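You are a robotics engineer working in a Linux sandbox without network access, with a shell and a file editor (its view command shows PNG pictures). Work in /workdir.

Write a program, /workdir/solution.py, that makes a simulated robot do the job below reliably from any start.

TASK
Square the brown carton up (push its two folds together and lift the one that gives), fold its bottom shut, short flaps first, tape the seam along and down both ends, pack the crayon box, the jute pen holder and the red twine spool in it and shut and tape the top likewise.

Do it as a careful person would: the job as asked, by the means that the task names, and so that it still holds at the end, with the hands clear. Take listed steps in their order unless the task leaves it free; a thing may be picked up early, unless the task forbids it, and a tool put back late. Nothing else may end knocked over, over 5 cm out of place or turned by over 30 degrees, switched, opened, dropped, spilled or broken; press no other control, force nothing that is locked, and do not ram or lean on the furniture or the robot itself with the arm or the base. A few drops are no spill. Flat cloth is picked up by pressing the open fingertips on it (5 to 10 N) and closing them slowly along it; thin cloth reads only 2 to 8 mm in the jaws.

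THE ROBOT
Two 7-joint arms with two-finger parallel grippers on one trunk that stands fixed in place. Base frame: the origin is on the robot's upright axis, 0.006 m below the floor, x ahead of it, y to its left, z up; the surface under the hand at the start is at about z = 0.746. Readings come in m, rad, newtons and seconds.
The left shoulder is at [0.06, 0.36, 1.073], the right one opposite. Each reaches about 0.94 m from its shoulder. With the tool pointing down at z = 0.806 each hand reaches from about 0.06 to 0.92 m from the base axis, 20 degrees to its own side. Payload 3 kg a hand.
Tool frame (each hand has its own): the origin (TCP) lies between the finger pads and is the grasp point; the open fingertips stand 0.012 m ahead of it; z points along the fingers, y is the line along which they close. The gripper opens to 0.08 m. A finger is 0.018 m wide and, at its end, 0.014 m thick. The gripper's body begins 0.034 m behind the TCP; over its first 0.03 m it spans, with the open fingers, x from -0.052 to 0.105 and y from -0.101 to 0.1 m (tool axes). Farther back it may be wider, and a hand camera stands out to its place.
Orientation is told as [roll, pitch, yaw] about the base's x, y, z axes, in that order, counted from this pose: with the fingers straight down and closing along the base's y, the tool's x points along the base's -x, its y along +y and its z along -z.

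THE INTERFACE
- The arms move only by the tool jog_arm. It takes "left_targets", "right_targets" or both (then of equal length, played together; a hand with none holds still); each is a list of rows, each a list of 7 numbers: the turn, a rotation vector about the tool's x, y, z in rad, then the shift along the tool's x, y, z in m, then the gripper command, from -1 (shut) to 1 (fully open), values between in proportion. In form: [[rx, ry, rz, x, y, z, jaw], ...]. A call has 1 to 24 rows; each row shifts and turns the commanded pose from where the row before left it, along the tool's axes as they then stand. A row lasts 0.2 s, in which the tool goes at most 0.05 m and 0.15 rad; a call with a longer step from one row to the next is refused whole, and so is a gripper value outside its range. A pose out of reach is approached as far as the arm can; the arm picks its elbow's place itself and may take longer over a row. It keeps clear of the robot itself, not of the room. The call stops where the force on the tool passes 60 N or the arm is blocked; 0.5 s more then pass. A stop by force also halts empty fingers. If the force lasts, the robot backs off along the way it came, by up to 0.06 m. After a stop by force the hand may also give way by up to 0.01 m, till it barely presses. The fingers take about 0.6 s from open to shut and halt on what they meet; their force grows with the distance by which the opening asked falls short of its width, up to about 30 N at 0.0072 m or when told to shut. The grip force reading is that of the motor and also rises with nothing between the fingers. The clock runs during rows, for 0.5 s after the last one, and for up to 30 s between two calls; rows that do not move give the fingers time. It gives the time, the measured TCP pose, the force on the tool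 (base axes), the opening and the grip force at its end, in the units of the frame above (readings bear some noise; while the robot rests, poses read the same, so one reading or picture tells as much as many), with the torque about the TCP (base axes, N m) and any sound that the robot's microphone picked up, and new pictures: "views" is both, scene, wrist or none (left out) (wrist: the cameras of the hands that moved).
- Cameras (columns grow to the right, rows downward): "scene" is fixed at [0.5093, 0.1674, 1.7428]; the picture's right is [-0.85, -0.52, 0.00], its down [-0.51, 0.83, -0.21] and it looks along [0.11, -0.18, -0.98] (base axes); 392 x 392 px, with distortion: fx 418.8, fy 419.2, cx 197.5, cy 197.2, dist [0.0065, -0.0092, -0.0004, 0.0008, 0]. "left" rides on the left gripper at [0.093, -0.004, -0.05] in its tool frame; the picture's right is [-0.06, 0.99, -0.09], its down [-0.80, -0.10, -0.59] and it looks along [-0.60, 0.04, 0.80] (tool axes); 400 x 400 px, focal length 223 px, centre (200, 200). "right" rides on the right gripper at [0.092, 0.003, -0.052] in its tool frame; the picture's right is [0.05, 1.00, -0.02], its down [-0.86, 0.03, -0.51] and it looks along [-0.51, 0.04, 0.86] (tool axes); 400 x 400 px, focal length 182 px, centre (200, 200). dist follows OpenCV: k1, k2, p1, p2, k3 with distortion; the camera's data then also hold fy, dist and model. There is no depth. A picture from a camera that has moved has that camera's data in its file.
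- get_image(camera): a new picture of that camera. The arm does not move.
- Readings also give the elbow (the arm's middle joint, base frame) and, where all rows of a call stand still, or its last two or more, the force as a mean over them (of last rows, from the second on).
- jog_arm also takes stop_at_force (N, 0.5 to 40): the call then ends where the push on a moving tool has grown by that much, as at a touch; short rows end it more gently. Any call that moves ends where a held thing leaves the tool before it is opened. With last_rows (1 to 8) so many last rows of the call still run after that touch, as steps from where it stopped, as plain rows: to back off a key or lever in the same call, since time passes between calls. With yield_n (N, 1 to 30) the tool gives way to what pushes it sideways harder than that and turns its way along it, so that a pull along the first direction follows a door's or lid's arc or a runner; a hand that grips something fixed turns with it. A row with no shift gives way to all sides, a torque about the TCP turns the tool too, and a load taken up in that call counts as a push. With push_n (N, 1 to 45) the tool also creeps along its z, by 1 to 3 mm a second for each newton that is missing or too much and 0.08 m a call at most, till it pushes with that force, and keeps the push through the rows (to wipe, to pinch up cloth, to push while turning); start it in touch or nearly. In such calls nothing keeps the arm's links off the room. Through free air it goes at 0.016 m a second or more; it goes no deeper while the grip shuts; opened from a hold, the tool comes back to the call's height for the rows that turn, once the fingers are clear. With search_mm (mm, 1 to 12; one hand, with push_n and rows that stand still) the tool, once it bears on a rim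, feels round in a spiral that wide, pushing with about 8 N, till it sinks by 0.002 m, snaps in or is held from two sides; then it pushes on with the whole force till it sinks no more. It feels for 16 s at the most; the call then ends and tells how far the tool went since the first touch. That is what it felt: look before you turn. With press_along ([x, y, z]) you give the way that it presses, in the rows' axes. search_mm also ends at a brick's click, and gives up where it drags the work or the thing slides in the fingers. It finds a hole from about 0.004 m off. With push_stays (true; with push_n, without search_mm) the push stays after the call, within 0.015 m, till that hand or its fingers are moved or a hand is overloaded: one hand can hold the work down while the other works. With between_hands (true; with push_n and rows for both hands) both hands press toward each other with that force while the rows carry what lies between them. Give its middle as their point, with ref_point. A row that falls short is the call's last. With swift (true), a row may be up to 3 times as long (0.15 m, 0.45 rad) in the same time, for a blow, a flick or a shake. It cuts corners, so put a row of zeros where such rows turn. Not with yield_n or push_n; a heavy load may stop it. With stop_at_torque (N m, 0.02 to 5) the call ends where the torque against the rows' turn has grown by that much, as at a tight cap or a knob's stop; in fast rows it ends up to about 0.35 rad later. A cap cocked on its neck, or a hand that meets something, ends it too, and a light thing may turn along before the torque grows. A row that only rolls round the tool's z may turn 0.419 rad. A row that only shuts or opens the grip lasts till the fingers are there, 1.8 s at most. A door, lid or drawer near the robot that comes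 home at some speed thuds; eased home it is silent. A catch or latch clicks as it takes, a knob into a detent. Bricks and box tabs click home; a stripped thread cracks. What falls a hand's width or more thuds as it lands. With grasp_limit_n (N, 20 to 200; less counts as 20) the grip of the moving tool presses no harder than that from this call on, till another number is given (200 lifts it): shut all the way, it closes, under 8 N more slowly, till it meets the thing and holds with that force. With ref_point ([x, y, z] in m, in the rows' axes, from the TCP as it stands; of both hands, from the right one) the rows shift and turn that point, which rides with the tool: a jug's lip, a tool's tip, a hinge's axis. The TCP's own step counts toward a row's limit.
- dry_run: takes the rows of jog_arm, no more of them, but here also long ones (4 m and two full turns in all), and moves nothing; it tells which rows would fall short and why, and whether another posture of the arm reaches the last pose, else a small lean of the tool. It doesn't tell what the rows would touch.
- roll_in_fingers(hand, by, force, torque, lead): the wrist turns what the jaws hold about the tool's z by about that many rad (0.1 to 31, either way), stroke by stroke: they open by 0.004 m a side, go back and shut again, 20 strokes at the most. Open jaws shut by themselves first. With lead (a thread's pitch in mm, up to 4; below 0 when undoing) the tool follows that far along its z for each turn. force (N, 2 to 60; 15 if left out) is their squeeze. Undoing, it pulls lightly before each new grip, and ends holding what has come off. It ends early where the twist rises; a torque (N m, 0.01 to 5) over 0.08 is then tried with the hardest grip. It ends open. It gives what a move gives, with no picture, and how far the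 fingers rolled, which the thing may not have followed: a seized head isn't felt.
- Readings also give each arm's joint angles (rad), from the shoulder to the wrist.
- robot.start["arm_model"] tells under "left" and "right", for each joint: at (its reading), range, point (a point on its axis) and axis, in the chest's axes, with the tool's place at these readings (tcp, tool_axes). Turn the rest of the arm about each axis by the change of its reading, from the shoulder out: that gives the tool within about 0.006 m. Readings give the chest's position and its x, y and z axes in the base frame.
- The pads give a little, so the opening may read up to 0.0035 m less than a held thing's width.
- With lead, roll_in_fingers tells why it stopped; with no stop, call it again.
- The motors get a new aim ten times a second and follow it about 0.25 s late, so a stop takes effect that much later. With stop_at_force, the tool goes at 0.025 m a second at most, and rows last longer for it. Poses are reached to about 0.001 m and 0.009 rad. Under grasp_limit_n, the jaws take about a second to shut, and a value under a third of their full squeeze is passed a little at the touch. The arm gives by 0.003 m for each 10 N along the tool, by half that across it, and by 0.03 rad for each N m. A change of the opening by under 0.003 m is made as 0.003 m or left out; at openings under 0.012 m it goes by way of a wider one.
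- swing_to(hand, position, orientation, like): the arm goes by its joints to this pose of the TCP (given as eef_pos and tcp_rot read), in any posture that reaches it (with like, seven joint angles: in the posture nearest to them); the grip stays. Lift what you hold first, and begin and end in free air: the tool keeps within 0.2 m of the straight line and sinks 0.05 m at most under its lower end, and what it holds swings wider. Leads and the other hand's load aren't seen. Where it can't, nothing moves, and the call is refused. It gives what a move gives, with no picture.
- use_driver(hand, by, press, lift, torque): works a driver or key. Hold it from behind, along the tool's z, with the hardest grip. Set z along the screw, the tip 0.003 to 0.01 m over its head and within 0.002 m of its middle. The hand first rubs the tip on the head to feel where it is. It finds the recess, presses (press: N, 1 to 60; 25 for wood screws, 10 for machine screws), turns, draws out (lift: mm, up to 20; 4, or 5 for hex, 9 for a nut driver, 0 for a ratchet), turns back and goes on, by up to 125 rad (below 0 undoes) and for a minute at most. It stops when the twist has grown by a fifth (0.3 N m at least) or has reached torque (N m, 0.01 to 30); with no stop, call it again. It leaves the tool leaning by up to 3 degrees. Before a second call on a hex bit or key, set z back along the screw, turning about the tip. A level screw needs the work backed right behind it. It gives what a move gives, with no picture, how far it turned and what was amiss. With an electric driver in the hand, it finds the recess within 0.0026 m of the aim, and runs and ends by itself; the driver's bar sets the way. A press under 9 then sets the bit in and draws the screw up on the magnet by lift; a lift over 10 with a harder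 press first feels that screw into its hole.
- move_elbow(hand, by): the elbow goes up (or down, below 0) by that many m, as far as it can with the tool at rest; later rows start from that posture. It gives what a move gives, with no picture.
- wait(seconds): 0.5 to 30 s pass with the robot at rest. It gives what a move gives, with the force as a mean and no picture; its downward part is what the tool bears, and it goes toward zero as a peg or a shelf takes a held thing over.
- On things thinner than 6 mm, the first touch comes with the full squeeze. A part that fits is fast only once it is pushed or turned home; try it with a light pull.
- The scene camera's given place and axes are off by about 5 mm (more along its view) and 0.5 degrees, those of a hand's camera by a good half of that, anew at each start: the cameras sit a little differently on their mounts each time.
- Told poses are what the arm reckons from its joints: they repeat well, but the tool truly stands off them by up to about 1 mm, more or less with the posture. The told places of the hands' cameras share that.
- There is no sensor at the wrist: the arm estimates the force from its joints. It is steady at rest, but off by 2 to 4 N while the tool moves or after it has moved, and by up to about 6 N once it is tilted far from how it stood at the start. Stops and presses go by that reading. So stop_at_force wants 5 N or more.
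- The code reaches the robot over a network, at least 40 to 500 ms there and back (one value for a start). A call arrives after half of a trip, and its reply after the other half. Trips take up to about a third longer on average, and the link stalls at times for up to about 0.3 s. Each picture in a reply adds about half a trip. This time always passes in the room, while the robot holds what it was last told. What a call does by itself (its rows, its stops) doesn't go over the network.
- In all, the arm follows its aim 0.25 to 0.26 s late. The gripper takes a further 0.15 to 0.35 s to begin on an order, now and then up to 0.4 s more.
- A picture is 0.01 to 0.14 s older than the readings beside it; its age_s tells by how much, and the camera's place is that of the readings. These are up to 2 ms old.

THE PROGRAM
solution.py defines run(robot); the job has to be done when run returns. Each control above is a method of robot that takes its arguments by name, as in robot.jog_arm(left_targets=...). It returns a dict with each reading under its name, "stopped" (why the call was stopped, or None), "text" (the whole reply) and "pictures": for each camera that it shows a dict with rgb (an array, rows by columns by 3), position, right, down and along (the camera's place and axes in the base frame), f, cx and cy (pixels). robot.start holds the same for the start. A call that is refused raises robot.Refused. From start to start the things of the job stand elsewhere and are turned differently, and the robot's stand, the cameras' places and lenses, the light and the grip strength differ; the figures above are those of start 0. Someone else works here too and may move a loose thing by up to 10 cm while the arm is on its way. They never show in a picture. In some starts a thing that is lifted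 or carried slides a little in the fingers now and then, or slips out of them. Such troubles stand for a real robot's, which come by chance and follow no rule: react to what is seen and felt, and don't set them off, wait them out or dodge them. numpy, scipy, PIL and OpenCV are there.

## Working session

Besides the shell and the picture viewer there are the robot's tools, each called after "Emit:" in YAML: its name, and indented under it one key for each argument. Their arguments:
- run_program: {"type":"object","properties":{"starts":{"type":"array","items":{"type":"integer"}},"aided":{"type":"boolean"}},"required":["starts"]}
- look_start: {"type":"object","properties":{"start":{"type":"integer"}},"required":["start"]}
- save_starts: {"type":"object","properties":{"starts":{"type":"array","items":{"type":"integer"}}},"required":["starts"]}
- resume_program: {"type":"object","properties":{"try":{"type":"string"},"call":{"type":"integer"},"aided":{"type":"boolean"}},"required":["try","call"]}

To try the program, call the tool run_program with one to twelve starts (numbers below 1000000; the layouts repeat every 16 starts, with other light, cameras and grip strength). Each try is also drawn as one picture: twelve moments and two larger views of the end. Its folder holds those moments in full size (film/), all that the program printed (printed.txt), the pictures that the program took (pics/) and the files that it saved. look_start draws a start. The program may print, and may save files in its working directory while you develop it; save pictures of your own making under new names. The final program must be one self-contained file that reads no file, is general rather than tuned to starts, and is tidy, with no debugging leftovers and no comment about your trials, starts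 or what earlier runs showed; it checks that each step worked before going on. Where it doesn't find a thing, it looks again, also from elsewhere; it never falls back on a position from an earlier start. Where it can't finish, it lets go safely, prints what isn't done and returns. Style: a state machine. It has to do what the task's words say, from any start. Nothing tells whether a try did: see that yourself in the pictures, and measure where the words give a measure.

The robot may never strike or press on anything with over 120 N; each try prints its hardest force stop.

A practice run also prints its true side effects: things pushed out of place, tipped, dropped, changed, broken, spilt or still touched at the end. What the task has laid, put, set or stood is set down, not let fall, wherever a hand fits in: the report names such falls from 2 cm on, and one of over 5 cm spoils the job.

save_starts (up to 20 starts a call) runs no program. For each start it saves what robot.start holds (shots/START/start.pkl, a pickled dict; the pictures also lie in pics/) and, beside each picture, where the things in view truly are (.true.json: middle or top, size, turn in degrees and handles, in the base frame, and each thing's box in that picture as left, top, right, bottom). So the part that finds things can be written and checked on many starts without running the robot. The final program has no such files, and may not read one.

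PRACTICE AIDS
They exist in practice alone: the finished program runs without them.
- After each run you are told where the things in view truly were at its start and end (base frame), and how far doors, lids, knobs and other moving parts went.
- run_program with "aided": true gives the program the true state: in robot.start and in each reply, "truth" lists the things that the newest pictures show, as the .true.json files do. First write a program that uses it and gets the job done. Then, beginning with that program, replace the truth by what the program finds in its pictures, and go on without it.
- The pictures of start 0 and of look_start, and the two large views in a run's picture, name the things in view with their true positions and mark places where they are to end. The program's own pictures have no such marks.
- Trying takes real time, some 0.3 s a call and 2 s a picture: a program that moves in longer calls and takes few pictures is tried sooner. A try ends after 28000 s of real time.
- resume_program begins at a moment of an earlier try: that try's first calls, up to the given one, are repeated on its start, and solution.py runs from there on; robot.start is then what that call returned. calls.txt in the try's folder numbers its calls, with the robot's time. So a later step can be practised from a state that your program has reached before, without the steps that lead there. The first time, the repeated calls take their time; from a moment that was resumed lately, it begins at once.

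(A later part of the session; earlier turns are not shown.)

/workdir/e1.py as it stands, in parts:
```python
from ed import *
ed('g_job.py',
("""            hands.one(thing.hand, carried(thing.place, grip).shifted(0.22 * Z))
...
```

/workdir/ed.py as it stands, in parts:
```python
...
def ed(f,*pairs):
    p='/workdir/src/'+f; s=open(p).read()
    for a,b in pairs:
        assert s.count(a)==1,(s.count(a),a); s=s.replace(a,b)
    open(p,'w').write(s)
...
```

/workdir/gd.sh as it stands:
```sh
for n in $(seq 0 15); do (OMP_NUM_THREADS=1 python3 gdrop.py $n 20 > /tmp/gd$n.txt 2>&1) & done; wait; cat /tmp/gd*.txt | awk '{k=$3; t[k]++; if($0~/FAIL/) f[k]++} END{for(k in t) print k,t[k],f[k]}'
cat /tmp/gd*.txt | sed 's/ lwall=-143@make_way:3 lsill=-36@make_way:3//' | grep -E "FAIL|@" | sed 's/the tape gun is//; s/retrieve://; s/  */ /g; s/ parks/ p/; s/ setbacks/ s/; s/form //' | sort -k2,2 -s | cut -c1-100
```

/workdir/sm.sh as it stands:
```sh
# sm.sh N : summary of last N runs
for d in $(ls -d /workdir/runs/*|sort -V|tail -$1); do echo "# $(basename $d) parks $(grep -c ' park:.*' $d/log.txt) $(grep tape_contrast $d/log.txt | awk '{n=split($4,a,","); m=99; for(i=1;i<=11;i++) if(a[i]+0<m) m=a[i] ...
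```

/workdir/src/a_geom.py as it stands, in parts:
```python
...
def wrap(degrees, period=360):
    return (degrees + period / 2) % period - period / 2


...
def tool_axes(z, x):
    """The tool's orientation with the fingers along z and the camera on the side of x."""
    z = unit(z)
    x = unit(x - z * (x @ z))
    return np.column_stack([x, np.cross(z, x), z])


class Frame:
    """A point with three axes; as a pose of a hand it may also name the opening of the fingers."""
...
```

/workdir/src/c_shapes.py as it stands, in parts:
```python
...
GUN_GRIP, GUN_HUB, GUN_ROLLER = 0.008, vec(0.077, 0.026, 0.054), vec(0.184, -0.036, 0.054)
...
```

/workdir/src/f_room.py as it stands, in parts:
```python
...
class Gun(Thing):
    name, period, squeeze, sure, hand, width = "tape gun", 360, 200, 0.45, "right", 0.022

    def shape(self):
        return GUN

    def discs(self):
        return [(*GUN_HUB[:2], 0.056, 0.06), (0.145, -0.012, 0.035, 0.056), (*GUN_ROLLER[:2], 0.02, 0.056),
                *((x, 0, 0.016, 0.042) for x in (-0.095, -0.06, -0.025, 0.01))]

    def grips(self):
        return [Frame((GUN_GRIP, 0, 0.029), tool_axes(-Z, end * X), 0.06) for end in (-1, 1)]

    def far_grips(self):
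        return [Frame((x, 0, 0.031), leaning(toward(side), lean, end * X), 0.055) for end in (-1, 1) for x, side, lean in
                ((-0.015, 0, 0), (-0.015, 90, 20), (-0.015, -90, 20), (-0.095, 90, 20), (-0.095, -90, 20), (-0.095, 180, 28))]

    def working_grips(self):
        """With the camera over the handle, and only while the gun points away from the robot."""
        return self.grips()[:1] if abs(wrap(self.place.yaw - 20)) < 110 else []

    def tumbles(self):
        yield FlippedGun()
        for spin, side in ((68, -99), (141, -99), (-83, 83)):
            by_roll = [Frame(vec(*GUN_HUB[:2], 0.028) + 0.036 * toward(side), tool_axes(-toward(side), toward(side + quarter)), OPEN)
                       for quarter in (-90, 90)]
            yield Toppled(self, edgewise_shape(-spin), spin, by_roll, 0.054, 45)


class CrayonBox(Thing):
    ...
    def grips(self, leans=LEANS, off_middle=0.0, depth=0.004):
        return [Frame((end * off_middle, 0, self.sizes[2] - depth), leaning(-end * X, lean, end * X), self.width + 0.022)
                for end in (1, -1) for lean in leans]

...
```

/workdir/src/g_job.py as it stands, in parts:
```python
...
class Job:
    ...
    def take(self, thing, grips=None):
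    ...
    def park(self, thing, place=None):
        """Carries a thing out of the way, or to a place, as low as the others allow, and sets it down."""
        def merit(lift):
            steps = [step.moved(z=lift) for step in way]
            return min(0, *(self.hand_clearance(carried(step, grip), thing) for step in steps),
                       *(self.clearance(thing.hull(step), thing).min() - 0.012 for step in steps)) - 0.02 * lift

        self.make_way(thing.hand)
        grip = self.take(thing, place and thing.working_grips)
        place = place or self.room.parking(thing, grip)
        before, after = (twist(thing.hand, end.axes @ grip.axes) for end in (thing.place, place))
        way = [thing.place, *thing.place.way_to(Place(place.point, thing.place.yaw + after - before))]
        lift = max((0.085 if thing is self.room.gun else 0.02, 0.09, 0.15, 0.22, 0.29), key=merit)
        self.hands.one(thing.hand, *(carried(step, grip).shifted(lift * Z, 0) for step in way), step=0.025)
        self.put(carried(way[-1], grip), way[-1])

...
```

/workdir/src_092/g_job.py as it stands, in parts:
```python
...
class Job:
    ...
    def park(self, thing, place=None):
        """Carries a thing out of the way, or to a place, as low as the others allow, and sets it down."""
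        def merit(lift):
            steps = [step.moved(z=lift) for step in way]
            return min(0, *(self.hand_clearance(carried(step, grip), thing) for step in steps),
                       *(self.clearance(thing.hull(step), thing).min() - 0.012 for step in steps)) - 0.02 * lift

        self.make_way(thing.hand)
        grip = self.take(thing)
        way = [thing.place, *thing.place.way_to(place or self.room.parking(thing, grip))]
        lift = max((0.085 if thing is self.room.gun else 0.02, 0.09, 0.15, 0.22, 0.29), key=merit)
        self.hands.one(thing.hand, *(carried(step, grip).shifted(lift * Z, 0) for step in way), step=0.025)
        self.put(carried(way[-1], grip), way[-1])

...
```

```bash
cd /workdir && python3 - <<'E'
from ed import *
ed('f_room.py',
('''        return [Frame((GUN_GRIP, 0, 0.029), tool_axes(-Z, end * X), 0.06) for end in (-1, 1)]
''','''        """With the camera on the robot's side, so that the wrist can turn the gun to point ahead."""
        return [Frame((GUN_GRIP, 0, 0.029), tool_axes(-Z, -X if self.points_ahead else X), 0.06)]
'''),
('''        """With the camera over the handle, and only while the gun points away from the robot."""
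        return self.grips()[:1] if abs(wrap(self.place.yaw - 20)) < 110 else []
''','''        return self.grips() if self.points_ahead else []
'''),
('''200, 0.45, "right", 0.022
''','''200, 0.45, "right", 0.022
    points_ahead = property(lambda self: abs(wrap(self.place.yaw - 20)) < 110)
'''))
ed('g_job.py',('self.take(thing, place and thing.working_grips)','self.take(thing)'))
E
bash gd.sh | head -30; python3 build.py
```

```text
0 115 2
1 98 3
2 47 4
3 25 3
4 35 2
12 0 [ 898 -386 738]/-160 FAIL [' out of reach'] p 0 s 4
3 0 [ 978 -332 734]/141 FAIL [' out of reach'] p 0 s 4
8 0 [ 286 -898 730]/141 ok p 1 s 0 rIK=-49@put:6
0 1 [ 723 -172 746]/-142 ok p 0 s 0 rleaf=-23@take:6
10 1 [ 870 -296 734]/164 FAIL [' out of reach'] p 0 s 4
12 1 [ 911 -274 738]/-151 FAIL [' out of reach'] p 0 s 4
7 1 [ 272 -364 734]/5 FAIL [' out of reach'] p 0 s 4
8 1 [ 288 -909 730]/81 ok p 0 s 0 rIK=-153@put:6
1 2 [ 775 -387 746]/41 FAIL [' out of reach'] p 0 s 4
10 2 [ 730 -304 734]/99 FAIL [' out of reach'] p 0 s 4
12 2 [ 762 -262 738]/145 FAIL [' out of reach'] p 0 s 4
14 2 [ 507 -310 738]/152 ok p 0 s 0 rIK=-18@put:5
14 2 [ 748 -243 738]/59 FAIL [' out of reach'] p 0 s 4
5 2 [ 472 -374 742]/-125 ok p 0 s 0 rIK=-223@look_down:5
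8 2 [ 418 -579 730]/77 ok p 1 s 0 rIK=-40@put:11
8 2 [ 496 -531 730]/93 ok p 1 s 0 rIK=-40@put:11
11 3 [ 903 -241 734]/49 ok p 0 s 0 rIK=-121@set_right:5
13 3 [ 907 -537 746]/-12 FAIL [' out of reach'] p 0 s 4
14 3 [ 479 -263 738]/-128 ok p 0 s 0 rbody=-39@look_down:5
2 3 [ 471 -328 734]/106 ok p 0 s 0 rIK=-44@take:3 rbody=-75@set_right:5
7 3 [ 495 -168 734]/51 FAIL [' out of reach'] p 0 s 4
8 3 [ 452 -888 730]/-161 FAIL [' out of reach'] p 0 s 4
10 4 [ 918 -337 734]/-78 FAIL [' out of reach'] p 0 s 4
12 4 [620 -86 738]/160 FAIL [' out of reach'] p 0 s 4
```

Emit:
run_program:
  starts: [81,82,83,84,85,86,87,90,91,92,93,136]

```text
start 81: the program ran to its end; ended at 754 s after 404 calls; force stops 0; side effects: none; picture: runs/098_start81/film.png
truly, at the start (base frame, m): brown carton middle [0.614, 0.016, 0.749], turned -86.0 degrees; crayon box middle [0.757, 0.284, 0.76], turned -97.0 degrees; brown carton inside top [0.567, 0.013, 0.825], turned -86.0 degrees; jute pen holder middle [0.503, 0.285, 0.783], turned 88.0 degrees; red twine spool middle [0.667, 0.366, 0.768], turned -141.0 degrees; brown carton back bottom flap middle [0.534, -0.14, 0.758], turned to 0.0 degrees (shut 90.0, open 0.0); brown carton back wall middle [0.625, -0.133, 0.758], turned to 178.0 degrees (shut 90.0, open 0.0); brown carton right bottom flap middle [0.54, -0.174, 0.751], turned to -0.0 degrees (shut 90.0, open 0.0); brown carton right wall middle [0.627, -0.168, 0.751], turned to 2.0 degrees (shut 90.0, open 0.0); brown carton front bottom flap middle [0.523, 0.01, 0.749], turned to 0.0 degrees (shut 90.0, open 0.0); brown carton left bottom flap middle [0.524, 0.045, 0.755], turned to 0.0 degrees (shut 90.0, open 0.0); brown carton left wall middle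 [0.611, 0.051, 0.755], turned to 2.0 degrees (shut 90.0, open 0.0); brown carton back top flap middle [0.716, -0.127, 0.758], turned to 0.0 degrees (shut 90.0, open 0.0); brown carton front top flap middle [0.705, 0.023, 0.749], turned to 0.0 degrees (shut 90.0, open 0.0); brown carton left top flap middle [0.699, 0.058, 0.755], turned to 0.0 degrees (shut 90.0, open 0.0); red tape gun middle [0.602, -0.341, 0.776], turned -38.0 degrees
truly, at the end (base frame, m): brown carton middle [0.55, 0.08, 0.802], turned -2.0 degrees; brown carton left top flap middle [0.477, 0.007, 0.851], turned to 90.2 degrees (shut 90.0, open 0.0); brown carton front top flap middle [0.549, 0.042, 0.855], turned to 90.3 degrees (shut 90.0, open 0.0); brown carton back top flap middle [0.552, -0.036, 0.855], turned to 90.3 degrees (shut 90.0, open 0.0); brown carton left wall middle [0.439, 0.007, 0.802], turned to 87.4 degrees (shut 90.0, open 0.0); brown carton back wall middle [0.551, -0.074, 0.802], turned to 92.6 degrees (shut 90.0, open 0.0); brown carton right top flap middle [0.624, -0.001, 0.851], turned to 90.7 degrees (shut 90.0, open 0.0); brown carton right wall middle [0.662, -0.001, 0.802], turned to 87.4 degrees (shut 90.0, open 0.0); red tape gun middle [0.608, -0.345, 0.776], turned -38.0 degrees
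truly, parts that move: brown carton back bottom flap turns from 90 (shut) to 0 (open) degrees: 0 at the start, -0.1 to 90.3 on the way, 90 at the end; brown carton back wall turns from 90 (shut) to 0 (open) degrees: 178 at the start, 84.3 to 178 on the way, 92.6 at the end; brown carton right bottom flap turns from 90 (shut) to 0 (open) degrees: -0 at the start, -0 to 172 on the way, 89.7 at the end; brown carton right wall turns from 90 (shut) to 0 (open) degrees: 2 at the start, 2 to 95.7 on the way, 87.4 at the end; brown carton front bottom flap turns from 90 (shut) to 0 (open) degrees: 0 at the start, 0 to 90.3 on the way, 90 at the end; brown carton left bottom flap turns from 90 (shut) to 0 (open) degrees: 0 at the start, 0 to 164.7 on the way, 89.7 at the end; brown carton left wall turns from 90 (shut) to 0 (open) degrees: 2 at the start, 2 to 95.7 on the way, 87.4 at the end; brown carton back top flap turns from 90 (shut) to 0 (open) degrees: 0 at the start, -96.5 to 90.3 on the way, 90.3 at the end

start 82: the program ran to its end; ended at 929 s after 504 calls; force stops 0; side effects: none; picture: runs/098_start82/film.png
truly, at the start (base frame, m): brown carton middle [0.585, -0.027, 0.739], turned -109.0 degrees; crayon box middle [0.727, 0.205, 0.749], turned -14.0 degrees; brown carton inside top [0.54, -0.012, 0.815], turned -109.0 degrees; jute pen holder middle [0.5, 0.183, 0.771], turned -106.0 degrees; red twine spool middle [0.597, 0.23, 0.759], turned -38.0 degrees; brown carton back top flap middle [0.623, -0.199, 0.748], turned to 0.0 degrees (shut 90.0, open 0.0); brown carton back wall middle [0.536, -0.169, 0.748], turned to 178.0 degrees (shut 90.0, open 0.0); brown carton front top flap middle [0.671, -0.057, 0.739],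 turned to 0.0 degrees (shut 90.0, open 0.0); brown carton left top flap middle [0.679, -0.022, 0.745], turned to 0.0 degrees (shut 90.0, open 0.0); brown carton left wall middle [0.596, 0.006, 0.745], turned to 2.0 degrees (shut 90.0, open 0.0); carton leaflet middle [0.928, -0.128, 0.87], turned -97.0 degrees; brown carton back bottom flap middle [0.45, -0.14, 0.748], turned to 0.0 degrees (shut 90.0, open 0.0); brown carton front bottom flap middle [0.498, 0.002, 0.739], turned to 0.0 degrees (shut 90.0, open 0.0); red tape gun middle [0.556, -0.422, 0.766], turned -11.0 degrees; brown carton left bottom flap middle [0.513, 0.034, 0.745], turned to 0.0 degrees (shut 90.0, open 0.0)
truly, at the end (base frame, m): brown carton middle [0.561, 0.078, 0.792], turned -4.0 degrees; brown carton left top flap middle [0.485, 0.008, 0.841], turned to 90.4 degrees (shut 90.0, open 0.0); brown carton front top flap middle [0.558, 0.04, 0.845], turned to 90.4 degrees (shut 90.0, open 0.0); brown carton back top flap middle [0.559, -0.037, 0.845], turned to 90.3 degrees (shut 90.0, open 0.0); brown carton back wall middle [0.556, -0.076, 0.792], turned to 92.6 degrees (shut 90.0, open 0.0); brown carton left wall middle [0.447, 0.009, 0.792], turned to 87.4 degrees (shut 90.0, open 0.0); brown carton right top flap middle [0.632, -0.006, 0.841], turned to 90.6 degrees (shut 90.0, open 0.0); brown carton right wall middle [0.67, -0.007, 0.792], turned to 87.4 degrees (shut 90.0, open 0.0); red tape gun middle [0.559, -0.422, 0.766], turned -10.0 degrees
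truly, parts that move: brown carton back top flap turns from 90 (shut) to 0 (open) degrees: 0 at the start, -97.3 to 90.3 on the way, 90.3 at the end; brown carton back wall turns from 90 (shut) to 0 (open) degrees: 178 at the start, 82 to 178 on the way, 92.6 at the end; brown carton front top flap turns from 90 (shut) to 0 (open) degrees: 0 at the start, -97.6 to 90.4 on the way, 90.4 at the end; brown carton left top flap turns from 90 (shut) to 0 (open) degrees: 0 at the start, 0 to 170.2 on the way, 90.4 at the end; brown carton left wall turns from 90 (shut) to 0 (open) degrees: 2 at the start, 2 to 98 on the way, 87.4 at the end; brown carton back bottom flap turns from 90 (shut) to 0 (open) degrees: 0 at the start, -0.3 to 90.3 on the way, 90 at the end; brown carton front bottom flap turns from 90 (shut) to 0 (open) degrees: 0 at the start, 0 to 90.3 on the way, 90 at the end; brown carton left bottom flap turns from 90 (shut) to 0 (open) degrees: 0 at the start, 0 to 167.5 on the way, 89.7 at the end

start 83: the program ran to its end; ended at 927 s after 453 calls; force stops 0; side effects: none; picture: runs/098_start83/film.png
truly, at the start (base frame, m): brown carton middle [0.631, 0.188, 0.739], turned -56.0 degrees; crayon box middle [0.754, 0.366, 0.748], turned -105.0 degrees; brown carton inside top [0.592, 0.161, 0.815], turned -56.0 degrees; jute pen holder middle [0.522, 0.391, 0.77], turned -63.0 degrees; red twine spool middle [0.594, 0.473, 0.758], turned 173.0 degrees; brown carton back bottom flap middle [0.64, 0.012, 0.748], turned to 0.0 degrees (shut 90.0, open 0.0); brown carton back wall middle [0.715, 0.064, 0.748], turned to 178.0 degrees (shut 90.0, open 0.0); brown carton back top flap middle [0.791, 0.116, 0.748], turned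 to 0.0 degrees (shut 90.0, open 0.0); brown carton front bottom flap middle [0.555, 0.136, 0.739], turned to 0.0 degrees (shut 90.0, open 0.0); red tape gun middle [0.72, -0.248, 0.766], turned -38.0 degrees; brown carton left bottom flap middle [0.539, 0.167, 0.745], turned to 0.0 degrees (shut 90.0, open 0.0); brown carton left wall middle [0.611, 0.217, 0.745], turned to 2.0 degrees (shut 90.0, open 0.0); carton leaflet middle [0.999, -0.005, 0.869], turned -78.0 degrees; brown carton front top flap middle [0.706, 0.239, 0.739], turned to 0.0 degrees (shut 90.0, open 0.0); brown carton left top flap middle [0.683, 0.266, 0.745], turned to 0.0 degrees (shut 90.0, open 0.0)
truly, at the end (base frame, m): brown carton middle [0.59, 0.082, 0.792], turned -8.0 degrees; red tape gun middle [0.829, -0.368, 0.764], turned -143.0 degrees; brown carton left top flap middle [0.51, 0.017, 0.84], turned to 91.0 degrees (shut 90.0, open 0.0); brown carton left wall middle [0.472, 0.021, 0.792], turned to 87.5 degrees (shut 90.0, open 0.0); brown carton front top flap middle [0.585, 0.044, 0.845], turned to 90.4 degrees (shut 90.0, open 0.0); brown carton back top flap middle [0.58, -0.033, 0.845], turned to 90.3 degrees (shut 90.0, open 0.0)
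truly, parts that move: brown carton back bottom flap turns from 90 (shut) to 0 (open) degrees: 0 at the start, -2.2 to 90.4 on the way, 90 at the end; brown carton back wall turns from 90 (shut) to 0 (open) degrees: 178 at the start, 84.6 to 178 on the way, 92.5 at the end; brown carton back top flap turns from 90 (shut) to 0 (open) degrees: 0 at the start, -96.8 to 90.4 on the way, 90.3 at the end; brown carton front bottom flap turns from 90 (shut) to 0 (open) degrees: 0 at the start, -2.4 to 90.3 on the way, 90 at the end; brown carton left bottom flap turns from 90 (shut) to 0 (open) degrees: 0 at the start, 0 to 164.8 on the way, 89.7 at the end; brown carton left wall turns from 90 (shut) to 0 (open) degrees: 2 at the start, 2 to 95.4 on the way, 87.5 at the end; brown carton front top flap turns from 90 (shut) to 0 (open) degrees: 0 at the start, -96.4 to 90.4 on the way, 90.4 at the end; brown carton left top flap turns from 90 (shut) to 0 (open) degrees: 0 at the start, 0 to 172 on the way, 91 at the end

start 84: the program ran to its end; ended at 863 s after 457 calls; force stops 0; side effects: none; picture: runs/098_start84/film.png
truly, at the start (base frame, m): brown carton middle [0.601, 0.001, 0.732], turned -69.0 degrees; crayon box middle [0.729, 0.299, 0.743], turned 104.0 degrees; brown carton inside top [0.557, -0.016, 0.809], turned -69.0 degrees; jute pen holder middle [0.537, 0.234, 0.764], turned -150.0 degrees; red twine spool middle [0.622, 0.339, 0.753], turned 15.0 degrees; brown carton back wall middle [0.655, -0.139, 0.741], turned to 178.0 degrees (shut 90.0, open 0.0); brown carton back bottom flap middle [0.57, -0.172, 0.741], turned to 0.0 degrees (shut 90.0, open 0.0); brown carton back top flap middle [0.74, -0.106, 0.741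], turned to 0.0 degrees (shut 90.0, open 0.0); red tape gun middle [0.677, -0.371, 0.76], turned 35.0 degrees; brown carton front bottom flap middle [0.516, -0.032, 0.732], turned to 0.0 degrees (shut 90.0, open 0.0); brown carton left wall middle [0.589, 0.033, 0.739], turned to 2.0 degrees (shut 90.0, open 0.0); brown carton left bottom flap middle [0.507, 0.002, 0.739], turned to 0.0 degrees (shut 90.0, open 0.0); brown carton front top flap middle [0.686, 0.034, 0.732], turned to 0.0 degrees (shut 90.0, open 0.0); brown carton left top flap middle [0.67, 0.065, 0.739], turned to 0.0 degrees (shut 90.0, open 0.0)
truly, at the end (base frame, m): brown carton middle [0.595, 0.065, 0.785], turned -8.0 degrees; red tape gun middle [0.679, -0.372, 0.76], turned 36.0 degrees; brown carton back wall middle [0.58, -0.088, 0.785], turned to 92.6 degrees (shut 90.0, open 0.0); brown carton back top flap middle [0.585, -0.05, 0.838], turned to 90.3 degrees (shut 90.0, open 0.0); brown carton left top flap middle [0.515, 0.001, 0.835], turned to 90.2 degrees (shut 90.0, open 0.0); brown carton right top flap middle [0.66, -0.023, 0.835], turned to 90.2 degrees (shut 90.0, open 0.0); brown carton left wall middle [0.477, 0.005, 0.785], turned to 87.4 degrees (shut 90.0, open 0.0); brown carton front top flap middle [0.59, 0.027, 0.838], turned to 90.3 degrees (shut 90.0, open 0.0); brown carton right wall middle [0.698, -0.027, 0.785], turned to 87.4 degrees (shut 90.0, open 0.0)
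truly, parts that move: brown carton back wall turns from 90 (shut) to 0 (open) degrees: 178 at the start, 84.7 to 178 on the way, 92.6 at the end; brown carton back bottom flap turns from 90 (shut) to 0 (open) degrees: 0 at the start, 0 to 90.3 on the way, 90 at the end; brown carton back top flap turns from 90 (shut) to 0 (open) degrees: 0 at the start, -97.3 to 90.3 on the way, 90.3 at the end; brown carton front bottom flap turns from 90 (shut) to 0 (open) degrees: 0 at the start, 0 to 90.3 on the way, 90 at the end; brown carton left wall turns from 90 (shut) to 0 (open) degrees: 2 at the start, 2 to 95.3 on the way, 87.4 at the end; brown carton left bottom flap turns from 90 (shut) to 0 (open) degrees: 0 at the start, 0 to 166.4 on the way, 89.7 at the end; brown carton front top flap turns from 90 (shut) to 0 (open) degrees: 0 at the start, -96.3 to 90.3 on the way, 90.3 at the end; brown carton left top flap turns from 90 (shut) to 0 (open) degrees: 0 at the start, 0 to 171 on the way, 90.2 at the end

start 85: the program ran to its end; ended at 914 s after 402 calls; force stops 0; side effects: none; picture: runs/098_start85/film.png
truly, at the start (base frame, m): brown carton middle [0.632, -0.045, 0.744], turned -71.0 degrees; crayon box middle [0.731, 0.229, 0.754], turned -50.0 degrees; brown carton inside top [0.587, -0.06, 0.821], turned -71.0 degrees; jute pen holder middle [0.574, 0.219, 0.777], turned 55.0 degrees; red twine spool middle [0.576, 0.343, 0.763], turned 98.0 degrees; brown carton back bottom flap middle [0.594, -0.216, 0.753], turned to 0.0 degrees (shut 90.0, open 0.0); brown carton back wall middle [0.68, -0.187, 0.753], turned to 178.0 degrees (shut 90.0, open 0.0); red tape gun middle [0.603, -0.435, 0.771], turned 40.0 degrees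; brown carton back top flap middle [0.767, -0.157, 0.753], turned to 0.0 degrees (shut 90.0, open 0.0); brown carton front bottom flap middle [0.545, -0.075, 0.744], turned to 0.0 degrees (shut 90.0, open 0.0); brown carton left bottom flap middle [0.538, -0.04, 0.751], turned to 0.0 degrees (shut 90.0, open 0.0); brown carton left wall middle [0.621, -0.012, 0.751], turned to 2.0 degrees (shut 90.0, open 0.0); brown carton front top flap middle [0.718, -0.016, 0.744], turned to 0.0 degrees (shut 90.0, open 0.0); carton leaflet middle [0.921, -0.099, 0.875], turned -82.0 degrees; brown carton left top flap middle [0.703, 0.016, 0.751], turned to 0.0 degrees (shut 90.0, open 0.0)
truly, at the end (base frame, m): brown carton middle [0.549, 0.071, 0.797], turned -6.0 degrees; brown carton left top flap middle [0.471, 0.004, 0.846], turned to 90.6 degrees (shut 90.0, open 0.0); brown carton front top flap middle [0.545, 0.033, 0.85], turned to 90.4 degrees (shut 90.0, open 0.0); brown carton back top flap middle [0.543, -0.044, 0.85], turned to 90.3 degrees (shut 90.0, open 0.0); brown carton left wall middle [0.433, 0.006, 0.797], turned to 87.4 degrees (shut 90.0, open 0.0); brown carton back wall middle [0.539, -0.082, 0.797], turned to 92.6 degrees (shut 90.0, open 0.0); brown carton right top flap middle [0.617, -0.015, 0.845], turned to 91.7 degrees (shut 90.0, open 0.0); brown carton right wall middle [0.655, -0.018, 0.797], turned to 87.4 degrees (shut 90.0, open 0.0)
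truly, parts that move: brown carton back bottom flap turns from 90 (shut) to 0 (open) degrees: 0 at the start, 0 to 90.4 on the way, 90 at the end; brown carton back wall turns from 90 (shut) to 0 (open) degrees: 178 at the start, 83.1 to 178 on the way, 92.6 at the end; brown carton back top flap turns from 90 (shut) to 0 (open) degrees: 0 at the start, -97.6 to 90.4 on the way, 90.3 at the end; brown carton front bottom flap turns from 90 (shut) to 0 (open) degrees: 0 at the start, 0 to 90.4 on the way, 90 at the end; brown carton left bottom flap turns from 90 (shut) to 0 (open) degrees: 0 at the start, 0 to 168.1 on the way, 89.7 at the end; brown carton left wall turns from 90 (shut) to 0 (open) degrees: 2 at the start, 2 to 96.9 on the way, 87.4 at the end; brown carton front top flap turns from 90 (shut) to 0 (open) degrees: 0 at the start, -97.5 to 90.4 on the way, 90.4 at the end; brown carton left top flap turns from 90 (shut) to 0 (open) degrees: 0 at the start, 0 to 169.6 on the way, 90.6 at the end

start 86: the program ran to its end; ended at 815 s after 386 calls; force stops 0; side effects: none; picture: runs/098_start86/film.png
truly, at the start (base frame, m): brown carton middle [0.53, 0.077, 0.734], turned -85.0 degrees; crayon box middle [0.688, 0.298, 0.743], turned 52.0 degrees; brown carton inside top [0.483, 0.073, 0.811], turned -85.0 degrees; jute pen holder middle [0.452, 0.323, 0.766], turned 172.0 degrees; red twine spool middle [0.508, 0.383, 0.753], turned 142.0 degrees; brown carton back wall middle [0.543, -0.073, 0.743], turned to 178.0 degrees (shut 90.0, open 0.0); brown carton back top flap middle [0.634, -0.065, 0.743], turned to 0.0 degrees (shut 90.0, open 0.0); brown carton right wall middle [0.546, -0.108, 0.736], turned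 to 2.0 degrees (shut 90.0, open 0.0); brown carton right top flap middle [0.633, -0.1, 0.736], turned to -0.0 degrees (shut 90.0, open 0.0); brown carton back bottom flap middle [0.452, -0.08, 0.743], turned to 0.0 degrees (shut 90.0, open 0.0); brown carton front top flap middle [0.621, 0.084, 0.734], turned to 0.0 degrees (shut 90.0, open 0.0); brown carton left wall middle [0.527, 0.112, 0.74], turned to 2.0 degrees (shut 90.0, open 0.0); brown carton left top flap middle [0.614, 0.119, 0.74], turned to 0.0 degrees (shut 90.0, open 0.0); brown carton right bottom flap middle [0.459, -0.115, 0.736], turned to -0.0 degrees (shut 90.0, open 0.0); brown carton front bottom flap middle [0.439, 0.069, 0.734], turned to 0.0 degrees (shut 90.0, open 0.0); brown carton left bottom flap middle [0.44, 0.104, 0.74], turned to 0.0 degrees (shut 90.0, open 0.0)
truly, at the end (base frame, m): brown carton middle [0.514, 0.084, 0.787], turned -8.0 degrees; brown carton left top flap middle [0.433, 0.02, 0.836], turned to 90.9 degrees (shut 90.0, open 0.0); brown carton front top flap middle [0.508, 0.047, 0.84], turned to 90.4 degrees (shut 90.0, open 0.0); brown carton back top flap middle [0.503, -0.031, 0.84], turned to 90.3 degrees (shut 90.0, open 0.0); brown carton back wall middle [0.498, -0.069, 0.787], turned to 92.6 degrees (shut 90.0, open 0.0); brown carton left wall middle [0.395, 0.024, 0.787], turned to 87.4 degrees (shut 90.0, open 0.0); brown carton right top flap middle [0.578, -0.005, 0.835], turned to 91.7 degrees (shut 90.0, open 0.0); brown carton right wall middle [0.616, -0.009, 0.787], turned to 87.4 degrees (shut 90.0, open 0.0); red tape gun middle [0.536, -0.308, 0.761], turned -36.0 degrees
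truly, parts that move: brown carton back wall turns from 90 (shut) to 0 (open) degrees: 178 at the start, 78.8 to 178 on the way, 92.6 at the end; brown carton back top flap turns from 90 (shut) to 0 (open) degrees: 0 at the start, -97.8 to 90.4 on the way, 90.3 at the end; brown carton right wall turns from 90 (shut) to 0 (open) degrees: 2 at the start, 2 to 101.2 on the way, 87.4 at the end; brown carton right top flap turns from 90 (shut) to 0 (open) degrees: -0 at the start, -0 to 172 on the way, 91.7 at the end; brown carton back bottom flap turns from 90 (shut) to 0 (open) degrees: 0 at the start, -2 to 90.3 on the way, 90 at the end; brown carton front top flap turns from 90 (shut) to 0 (open) degrees: 0 at the start, -97.3 to 90.4 on the way, 90.4 at the end; brown carton left wall turns from 90 (shut) to 0 (open) degrees: 2 at the start, 2 to 101.2 on the way, 87.4 at the end; brown carton left top flap turns from 90 (shut) to 0 (open) degrees: 0 at the start, 0 to 172 on the way, 90.9 at the end

start 87: the program ran to its end; ended at 893 s after 458 calls; force stops 0; side effects: none; picture: runs/098_start87/film.png
truly, at the start (base frame, m): brown carton middle [0.478, 0.107, 0.737], turned -104.0 degrees; crayon box middle [0.672, 0.286, 0.748], turned -103.0 degrees; brown carton inside top [0.433, 0.118, 0.814], turned -104.0 degrees; jute pen holder middle [0.483, 0.319, 0.768], turned 31.0 degrees; red twine spool middle [0.534, 0.419, 0.757], turned 8.0 degrees; brown carton back top flap middle [0.532, -0.06, 0.746], turned to 0.0 degrees (shut 90.0, open 0.0); brown carton back wall middle [0.443, -0.038, 0.746], turned to 178.0 degrees (shut 90.0, open 0.0); brown carton right wall middle [0.435, -0.073, 0.74], turned to 2.0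 degrees (shut 90.0, open 0.0); brown carton front top flap middle [0.567, 0.086, 0.737], turned to 0.0 degrees (shut 90.0, open 0.0); brown carton back bottom flap middle [0.354, -0.017, 0.746], turned to 0.0 degrees (shut 90.0, open 0.0); brown carton left top flap middle [0.572, 0.121, 0.744], turned to 0.0 degrees (shut 90.0, open 0.0); brown carton left wall middle [0.487, 0.142, 0.744], turned to 2.0 degrees (shut 90.0, open 0.0); red tape gun middle [0.508, -0.265, 0.764], turned 20.0 degrees; brown carton front bottom flap middle [0.39, 0.129, 0.737], turned to 0.0 degrees (shut 90.0, open 0.0); brown carton left bottom flap middle [0.402, 0.162, 0.744], turned to 0.0 degrees (shut 90.0, open 0.0); carton leaflet middle [0.89, -0.122, 0.868], turned -77.0 degrees
truly, at the end (base frame, m): brown carton middle [0.524, 0.072, 0.79], turned -10.0 degrees; brown carton left top flap middle [0.441, 0.011, 0.839], turned to 90.5 degrees (shut 90.0, open 0.0); brown carton front top flap middle [0.517, 0.035, 0.843], turned to 90.4 degrees (shut 90.0, open 0.0); brown carton back top flap middle [0.509, -0.043, 0.843], turned to 90.3 degrees (shut 90.0, open 0.0); brown carton left wall middle [0.403, 0.016, 0.79], turned to 87.5 degrees (shut 90.0, open 0.0); brown carton back wall middle [0.502, -0.08, 0.79], turned to 92.5 degrees (shut 90.0, open 0.0); brown carton right top flap middle [0.585, -0.019, 0.839], turned to 91.3 degrees (shut 90.0, open 0.0); red tape gun middle [0.506, -0.265, 0.764], turned 21.0 degrees
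truly, parts that move: brown carton back top flap turns from 90 (shut) to 0 (open) degrees: 0 at the start, -97.6 to 90.4 on the way, 90.3 at the end; brown carton back wall turns from 90 (shut) to 0 (open) degrees: 178 at the start, 82.9 to 178 on the way, 92.5 at the end; brown carton right wall turns from 90 (shut) to 0 (open) degrees: 2 at the start, 2 to 97.1 on the way, 87.5 at the end; brown carton front top flap turns from 90 (shut) to 0 (open) degrees: 0 at the start, -96.6 to 90.4 on the way, 90.4 at the end; brown carton back bottom flap turns from 90 (shut) to 0 (open) degrees: 0 at the start, -0.1 to 90.3 on the way, 90 at the end; brown carton left top flap turns from 90 (shut) to 0 (open) degrees: 0 at the start, 0 to 172 on the way, 90.5 at the end; brown carton left wall turns from 90 (shut) to 0 (open) degrees: 2 at the start, 2 to 97.1 on the way, 87.5 at the end; brown carton front bottom flap turns from 90 (shut) to 0 (open) degrees: 0 at the start, 0 to 90.4 on the way, 90.2 at the end

start 90: the program ran to its end; ended at 777 s after 399 calls; force stops 0; side effects: none; picture: runs/098_start90/film.png
truly, at the start (base frame, m): brown carton middle [0.576, 0.106, 0.739], turned -81.0 degrees; crayon box middle [0.722, 0.372, 0.75], turned -163.0 degrees; brown carton inside top [0.529, 0.098, 0.816], turned -81.0 degrees; jute pen holder middle [0.534, 0.365, 0.775], turned -175.0 degrees; red twine spool middle [0.553, 0.463, 0.759], turned 148.0 degrees; brown carton back wall middle [0.6, -0.042, 0.748], turned to 178.0 degrees (shut 90.0, open 0.0); brown carton back bottom flap middle [0.51, -0.057, 0.748], turned to 0.0 degrees (shut 90.0, open 0.0); brown carton right wall middle [0.605, -0.077, 0.741], turned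 to 2.0 degrees (shut 90.0, open 0.0); brown carton back top flap middle [0.69, -0.028, 0.748], turned to 0.0 degrees (shut 90.0, open 0.0); brown carton right bottom flap middle [0.519, -0.091, 0.741], turned to -0.0 degrees (shut 90.0, open 0.0); brown carton right top flap middle [0.692, -0.063, 0.741], turned to -0.0 degrees (shut 90.0, open 0.0); brown carton left wall middle [0.57, 0.14, 0.746], turned to 2.0 degrees (shut 90.0, open 0.0); brown carton front bottom flap middle [0.486, 0.091, 0.739], turned to 0.0 degrees (shut 90.0, open 0.0); brown carton left bottom flap middle [0.484, 0.126, 0.746], turned to 0.0 degrees (shut 90.0, open 0.0); brown carton front top flap middle [0.666, 0.12, 0.739], turned to 0.0 degrees (shut 90.0, open 0.0); brown carton left top flap middle [0.656, 0.154, 0.746], turned to 0.0 degrees (shut 90.0, open 0.0)
truly, at the end (base frame, m): brown carton middle [0.571, 0.091, 0.792], turned -14.0 degrees; brown carton left top flap middle [0.485, 0.035, 0.841], turned to 90.2 degrees (shut 90.0, open 0.0); brown carton front top flap middle [0.562, 0.054, 0.845], turned to 90.3 degrees (shut 90.0, open 0.0); brown carton back top flap middle [0.55, -0.022, 0.845], turned to 90.3 degrees (shut 90.0, open 0.0); brown carton back wall middle [0.541, -0.059, 0.792], turned to 92.5 degrees (shut 90.0, open 0.0); brown carton left wall middle [0.448, 0.043, 0.792], turned to 87.5 degrees (shut 90.0, open 0.0); brown carton right top flap middle [0.627, -0.003, 0.84], turned to 91.2 degrees (shut 90.0, open 0.0); brown carton right wall middle [0.665, -0.011, 0.792], turned to 87.5 degrees (shut 90.0, open 0.0)
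truly, parts that move: brown carton back wall turns from 90 (shut) to 0 (open) degrees: 178 at the start, 84.2 to 178 on the way, 92.5 at the end; brown carton back bottom flap turns from 90 (shut) to 0 (open) degrees: 0 at the start, 0 to 90.3 on the way, 90 at the end; brown carton right wall turns from 90 (shut) to 0 (open) degrees: 2 at the start, 2 to 95.8 on the way, 87.5 at the end; brown carton back top flap turns from 90 (shut) to 0 (open) degrees: 0 at the start, -97.2 to 90.3 on the way, 90.3 at the end; brown carton right bottom flap turns from 90 (shut) to 0 (open) degrees: -0 at the start, -0 to 172 on the way, 89.7 at the end; brown carton right top flap turns from 90 (shut) to 0 (open) degrees: -0 at the start, -0 to 172 on the way, 91.2 at the end; brown carton left wall turns from 90 (shut) to 0 (open) degrees: 2 at the start, 2 to 95.8 on the way, 87.5 at the end; brown carton front bottom flap turns from 90 (shut) to 0 (open) degrees: 0 at the start, 0 to 90.3 on the way, 90 at the end

start 91: the program ran to its end; ended at 777 s after 407 calls; force stops 0; side effects: none; picture: runs/098_start91/film.png
truly, at the start (base frame, m): brown carton middle [0.604, 0.11, 0.74], turned -91.0 degrees; crayon box middle [0.735, 0.303, 0.75], turned -153.0 degrees; brown carton inside top [0.557, 0.11, 0.817], turned -91.0 degrees; jute pen holder middle [0.598, 0.411, 0.771], turned 32.0 degrees; red twine spool middle [0.477, 0.39, 0.76], turned 40.0 degrees; brown carton back bottom flap middle [0.511, -0.039, 0.75], turned to 0.0 degrees (shut 90.0, open 0.0); brown carton back wall middle [0.603, -0.04, 0.75], turned to 178.0 degrees (shut 90.0, open 0.0); brown carton right bottom flap middle [0.515, -0.074, 0.743], turned to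 -0.0 degrees (shut 90.0, open 0.0); brown carton right wall middle [0.602, -0.075, 0.743], turned to 2.0 degrees (shut 90.0, open 0.0); brown carton back top flap middle [0.694, -0.041, 0.75], turned to 0.0 degrees (shut 90.0, open 0.0); brown carton front bottom flap middle [0.513, 0.111, 0.74], turned to 0.0 degrees (shut 90.0, open 0.0); brown carton right top flap middle [0.69, -0.076, 0.743], turned to -0.0 degrees (shut 90.0, open 0.0); brown carton left bottom flap middle [0.517, 0.146, 0.747], turned to 0.0 degrees (shut 90.0, open 0.0); brown carton left wall middle [0.604, 0.145, 0.747], turned to 2.0 degrees (shut 90.0, open 0.0); brown carton front top flap middle [0.695, 0.109, 0.74], turned to 0.0 degrees (shut 90.0, open 0.0); brown carton left top flap middle [0.692, 0.144, 0.747], turned to 0.0 degrees (shut 90.0, open 0.0)
truly, at the end (base frame, m): brown carton middle [0.57, 0.072, 0.794], turned -5.0 degrees; brown carton left top flap middle [0.494, 0.003, 0.843], turned to 90.2 degrees (shut 90.0, open 0.0); brown carton front top flap middle [0.567, 0.034, 0.847], turned to 90.3 degrees (shut 90.0, open 0.0); brown carton back top flap middle [0.568, -0.043, 0.847], turned to 90.3 degrees (shut 90.0, open 0.0); brown carton left wall middle [0.456, 0.004, 0.794], turned to 87.5 degrees (shut 90.0, open 0.0); brown carton back wall middle [0.565, -0.081, 0.794], turned to 92.5 degrees (shut 90.0, open 0.0); brown carton right top flap middle [0.641, -0.012, 0.843], turned to 90.2 degrees (shut 90.0, open 0.0); brown carton right wall middle [0.679, -0.013, 0.794], turned to 87.5 degrees (shut 90.0, open 0.0); red tape gun middle [0.702, -0.28, 0.768], turned 60.0 degrees
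truly, parts that move: brown carton back bottom flap turns from 90 (shut) to 0 (open) degrees: 0 at the start, -1 to 90.3 on the way, 90 at the end; brown carton back wall turns from 90 (shut) to 0 (open) degrees: 178 at the start, 84.6 to 178 on the way, 92.5 at the end; brown carton right bottom flap turns from 90 (shut) to 0 (open) degrees: -0 at the start, -0 to 172 on the way, 89.7 at the end; brown carton right wall turns from 90 (shut) to 0 (open) degrees: 2 at the start, 2 to 95.4 on the way, 87.5 at the end; brown carton back top flap turns from 90 (shut) to 0 (open) degrees: 0 at the start, -97.7 to 90.3 on the way, 90.3 at the end; brown carton front bottom flap turns from 90 (shut) to 0 (open) degrees: 0 at the start, -1 to 90.3 on the way, 90 at the end; brown carton right top flap turns from 90 (shut) to 0 (open) degrees: -0 at the start, -0 to 170.7 on the way, 90.2 at the end; brown carton left bottom flap turns from 90 (shut) to 0 (open) degrees: 0 at the start, 0 to 164 on the way, 89.7 at the end

start 92: the program ran to its end; ended at 730 s after 389 calls; force stops 0; side effects: none; picture: runs/098_start92/film.png
truly, at the start (base frame, m): brown carton middle [0.654, 0.095, 0.743], turned -73.0 degrees; crayon box middle [0.799, 0.306, 0.753], turned -97.0 degrees; brown carton inside top [0.609, 0.081, 0.819], turned -73.0 degrees; jute pen holder middle [0.647, 0.431, 0.776], turned 128.0 degrees; red twine spool middle [0.542, 0.292, 0.763], turned 97.0 degrees; brown carton back wall middle [0.698, -0.049, 0.752], turned to 178.0 degrees (shut 90.0, open 0.0); brown carton right wall middle [0.708, -0.082, 0.745], turned to 2.0 degrees (shut 90.0, open 0.0); brown carton right bottom flap middle [0.625, -0.108, 0.745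], turned to -0.0 degrees (shut 90.0, open 0.0); brown carton back bottom flap middle [0.611, -0.075, 0.752], turned to 0.0 degrees (shut 90.0, open 0.0); brown carton right top flap middle [0.792, -0.057, 0.745], turned to -0.0 degrees (shut 90.0, open 0.0); brown carton back top flap middle [0.785, -0.022, 0.752], turned to 0.0 degrees (shut 90.0, open 0.0); red tape gun middle [0.76, -0.319, 0.77], turned 12.0 degrees; brown carton front bottom flap middle [0.567, 0.068, 0.743], turned to 0.0 degrees (shut 90.0, open 0.0); brown carton left wall middle [0.644, 0.128, 0.749], turned to 2.0 degrees (shut 90.0, open 0.0); brown carton left bottom flap middle [0.56, 0.103, 0.749], turned to 0.0 degrees (shut 90.0, open 0.0); brown carton front top flap middle [0.742, 0.122, 0.743], turned to 0.0 degrees (shut 90.0, open 0.0)
truly, at the end (base frame, m): brown carton middle [0.649, 0.083, 0.796], turned -18.0 degrees; brown carton left top flap middle [0.559, 0.033, 0.845], turned to 90.1 degrees (shut 90.0, open 0.0); brown carton front top flap middle [0.637, 0.046, 0.849], turned to 90.3 degrees (shut 90.0, open 0.0); brown carton back top flap middle [0.62, -0.029, 0.849], turned to 90.3 degrees (shut 90.0, open 0.0); brown carton left wall middle [0.522, 0.043, 0.796], turned to 87.4 degrees (shut 90.0, open 0.0); brown carton back wall middle [0.608, -0.065, 0.796], turned to 92.6 degrees (shut 90.0, open 0.0); brown carton right top flap middle [0.698, -0.015, 0.845], turned to 90.1 degrees (shut 90.0, open 0.0); brown carton right wall middle [0.735, -0.025, 0.796], turned to 87.4 degrees (shut 90.0, open 0.0)
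truly, parts that move: brown carton back wall turns from 90 (shut) to 0 (open) degrees: 178 at the start, 85.3 to 178 on the way, 92.6 at the end; brown carton right wall turns from 90 (shut) to 0 (open) degrees: 2 at the start, 2 to 94.7 on the way, 87.4 at the end; brown carton right bottom flap turns from 90 (shut) to 0 (open) degrees: -0 at the start, -0 to 168.4 on the way, 89.7 at the end; brown carton back bottom flap turns from 90 (shut) to 0 (open) degrees: 0 at the start, -0.1 to 90.4 on the way, 90 at the end; brown carton right top flap turns from 90 (shut) to 0 (open) degrees: -0 at the start, -0 to 172 on the way, 90.1 at the end; brown carton back top flap turns from 90 (shut) to 0 (open) degrees: 0 at the start, -97.9 to 90.3 on the way, 90.3 at the end; brown carton front bottom flap turns from 90 (shut) to 0 (open) degrees: 0 at the start, 0 to 90.3 on the way, 90 at the end; brown carton left wall turns from 90 (shut) to 0 (open) degrees: 2 at the start, 2 to 94.7 on the way, 87.4 at the end

start 93: the program ran to its end; ended at 910 s after 492 calls; force stops 0; side effects: none; picture: runs/098_start93/film.png
truly, at the start (base frame, m): brown carton middle [0.646, -0.039, 0.746], turned -77.0 degrees; crayon box middle [0.804, 0.195, 0.756], turned -46.0 degrees; brown carton inside top [0.6, -0.049, 0.822], turned -77.0 degrees; jute pen holder middle [0.722, 0.262, 0.776], turned 104.0 degrees; red twine spool middle [0.628, 0.211, 0.765], turned 102.0 degrees; brown carton back bottom flap middle [0.59, -0.205, 0.755], turned to 0.0 degrees (shut 90.0, open 0.0); brown carton front bottom flap middle [0.557, -0.059, 0.746], turned to 0.0 degrees (shut 90.0, open 0.0); brown carton left bottom flap middle [0.553, -0.024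, 0.752], turned to 0.0 degrees (shut 90.0, open 0.0); brown carton back wall middle [0.679, -0.185, 0.755], turned to 178.0 degrees (shut 90.0, open 0.0); brown carton left wall middle [0.638, -0.005, 0.752], turned to 2.0 degrees (shut 90.0, open 0.0); brown carton back top flap middle [0.768, -0.165, 0.755], turned to 0.0 degrees (shut 90.0, open 0.0); brown carton front top flap middle [0.735, -0.019, 0.746], turned to 0.0 degrees (shut 90.0, open 0.0); brown carton left top flap middle [0.724, 0.015, 0.752], turned to 0.0 degrees (shut 90.0, open 0.0); red tape gun middle [0.675, -0.433, 0.773], turned -5.0 degrees
truly, at the end (base frame, m): brown carton middle [0.613, 0.061, 0.799], turned -12.0 degrees; brown carton left top flap middle [0.528, 0.002, 0.848], turned to 90.2 degrees (shut 90.0, open 0.0); brown carton front top flap middle [0.605, 0.024, 0.852], turned to 90.3 degrees (shut 90.0, open 0.0); brown carton back top flap middle [0.595, -0.053, 0.852], turned to 90.3 degrees (shut 90.0, open 0.0); brown carton left wall middle [0.49, 0.009, 0.799], turned to 87.5 degrees (shut 90.0, open 0.0); brown carton back wall middle [0.587, -0.09, 0.799], turned to 92.5 degrees (shut 90.0, open 0.0)
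truly, parts that move: brown carton back bottom flap turns from 90 (shut) to 0 (open) degrees: 0 at the start, -0.2 to 90.5 on the way, 90.1 at the end; brown carton front bottom flap turns from 90 (shut) to 0 (open) degrees: 0 at the start, 0 to 90.4 on the way, 90.1 at the end; brown carton left bottom flap turns from 90 (shut) to 0 (open) degrees: 0 at the start, 0 to 172 on the way, 89.8 at the end; brown carton back wall turns from 90 (shut) to 0 (open) degrees: 178 at the start, 86.3 to 178 on the way, 92.5 at the end; brown carton left wall turns from 90 (shut) to 0 (open) degrees: 2 at the start, 2 to 93.7 on the way, 87.5 at the end; brown carton back top flap turns from 90 (shut) to 0 (open) degrees: 0 at the start, -97 to 90.3 on the way, 90.3 at the end; brown carton front top flap turns from 90 (shut) to 0 (open) degrees: 0 at the start, -96.9 to 90.3 on the way, 90.3 at the end; brown carton left top flap turns from 90 (shut) to 0 (open) degrees: 0 at the start, 0 to 170 on the way, 90.2 at the end

start 136: the program ran to its end; ended at 1134 s after 608 calls; force stops 0; side effects: none; picture: runs/098_start136/film.png
truly, at the start (base frame, m): crayon box middle [0.751, -0.341, 0.742], turned -10.0 degrees; brown carton inside top [0.458, -0.413, 0.81], turned -132.0 degrees; jute pen holder middle [0.569, -0.279, 0.765], turned 153.0 degrees; red twine spool middle [0.693, -0.146, 0.753], turned 11.0 degrees; brown carton back wall middle [0.392, -0.556, 0.742], turned to 178.0 degrees (shut 90.0, open 0.0); brown carton back top flap middle [0.46, -0.617, 0.742], turned to 0.0 degrees (shut 90.0, open 0.0); brown carton left wall middle [0.516, -0.419, 0.739], turned to 2.0 degrees (shut 90.0, open 0.0); brown carton back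 bottom flap middle [0.324, -0.494, 0.742], turned to 0.0 degrees (shut 90.0, open 0.0); brown carton right wall middle [0.368, -0.582, 0.735], turned to 2.0 degrees (shut 90.0, open 0.0); brown carton front top flap middle [0.56, -0.506, 0.733], turned to 0.0 degrees (shut 90.0, open 0.0); brown carton front bottom flap middle [0.425, -0.383, 0.733], turned to 0.0 degrees (shut 90.0, open 0.0); brown carton left top flap middle [0.581, -0.477, 0.739], turned to 0.0 degrees (shut 90.0, open 0.0); brown carton left bottom flap middle [0.451, -0.36, 0.739], turned to 0.0 degrees (shut 90.0, open 0.0); brown carton right top flap middle [0.433, -0.64, 0.735], turned to -0.0 degrees (shut 90.0, open 0.0); brown carton right bottom flap middle [0.304, -0.523, 0.735], turned to -0.0 degrees (shut 90.0, open 0.0); carton leaflet middle [0.72, -0.707, 0.864], turned -129.0 degrees
truly, at the end (base frame, m): brown carton middle [0.556, -0.189, 0.786], turned 2.0 degrees; brown carton left top flap middle [0.488, -0.267, 0.835], turned to 91.1 degrees (shut 90.0, open 0.0); brown carton front top flap middle [0.557, -0.227, 0.839], turned to 90.3 degrees (shut 90.0, open 0.0); brown carton back top flap middle [0.566, -0.304, 0.839], turned to 90.3 degrees (shut 90.0, open 0.0); brown carton left wall middle [0.45, -0.27, 0.786], turned to 87.4 degrees (shut 90.0, open 0.0); brown carton back wall middle [0.568, -0.342, 0.786], turned to 92.6 degrees (shut 90.0, open 0.0)
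truly, parts that move: brown carton back wall turns from 90 (shut) to 0 (open) degrees: 178 at the start, 87.1 to 178 on the way, 92.6 at the end; brown carton back top flap turns from 90 (shut) to 0 (open) degrees: 0 at the start, -96.6 to 90.3 on the way, 90.3 at the end; brown carton left wall turns from 90 (shut) to 0 (open) degrees: 2 at the start, 2 to 92.9 on the way, 87.4 at the end; brown carton back bottom flap turns from 90 (shut) to 0 (open) degrees: 0 at the start, -0.1 to 90.3 on the way, 90 at the end; brown carton right wall turns from 90 (shut) to 0 (open) degrees: 2 at the start, 2 to 92.9 on the way, 87.4 at the end; brown carton front top flap turns from 90 (shut) to 0 (open) degrees: 0 at the start, -96.9 to 90.3 on the way, 90.3 at the end; brown carton front bottom flap turns from 90 (shut) to 0 (open) degrees: 0 at the start, -0.1 to 90.3 on the way, 90 at the end; brown carton left top flap turns from 90 (shut) to 0 (open) degrees: 0 at the start, 0 to 172 on the way, 91.1 at the end
```

```bash
cd /workdir && cp -r src src_098; bash sm.sh 12
```

```text
# 098_start81 parks 2 [182: 40 49,47 30,27][404: 41 47,45 24,23] snaps 2
    404 !! Done.
# 098_start82 parks 3 [198: 32 41,34 26,25][421: -1 33,32 22,23][504: 32 38,32 20,22] snaps 4
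    421 !! check_tape: the strip is not whole
    504 !! Done.
# 098_start83 parks 1 [169: 34 39,39 30,30] snaps 2
    374 !! tape: stopped in row 18 (right hand): the held thing left the tool
    405 !! retrieve: the fingers did not get the tape gun
    422 !! retrieve: the tape gun is out of reach
    436 !! retrieve: the tape gun is out of reach
    450 !! retrieve: the tape gun is out of reach
    453 !! Not done: shutting and taping the top
# 098_start84 parks 5 [193: 38 38,40 32,33][442: 38 38,37 29,27] snaps 2
    398 !! tape: stopped in row 16 (right hand): the held thing left the tool
    457 !! Done.
# 098_start85 parks 2 [183: 39 45,46 28,28][402: 37 43,43 25,24] snaps 2
    402 !! Done.
# 098_start86 parks 1 [169: 47 56,54 31,30][386: 45 50,51 27,25] snaps 2
    386 !! Done.
# 098_start87 parks 3 [198: 45 39,39 28,26][458: 43 42,39 26,26] snaps 2
    247 !! pack: stopped in row 4 (left hand): the held thing left the tool
    458 !! Done.
# 098_start90 parks 1 [174: 35 42,42 26,26][399: 34 38,38 26,25] snaps 2
    399 !! Done.
# 098_start91 parks 2 [186: 36 46,45 27,26][407: 35 45,43 25,23] snaps 2
    407 !! Done.
# 098_start92 parks 1 [164: 34 50,49 27,25][389: 32 43,43 26,24] snaps 2
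    389 !! Done.
# 098_start93 parks 2 [241: 36 38,35 30,27][492: 34 38,36 25,24] snaps 2
    311 !! pack: stopped in row 7 (left hand): the held thing left the tool
    492 !! Done.
# 098_start136 parks 6 [334: 43 35,39 25,23][608: 40 38,34 22,21] snaps 2
    144 !! fold_short: the short flaps do not stay level
    194 !! tape: stopped in row 4 (right hand): the held thing left the tool
    274 !! tape: stopped in row 16 (right hand): the held thing left the tool
    386 !! pack: stopped in row 8 (right hand): the arm was blocked (forearm on something outside)
    608 !! Done.
```

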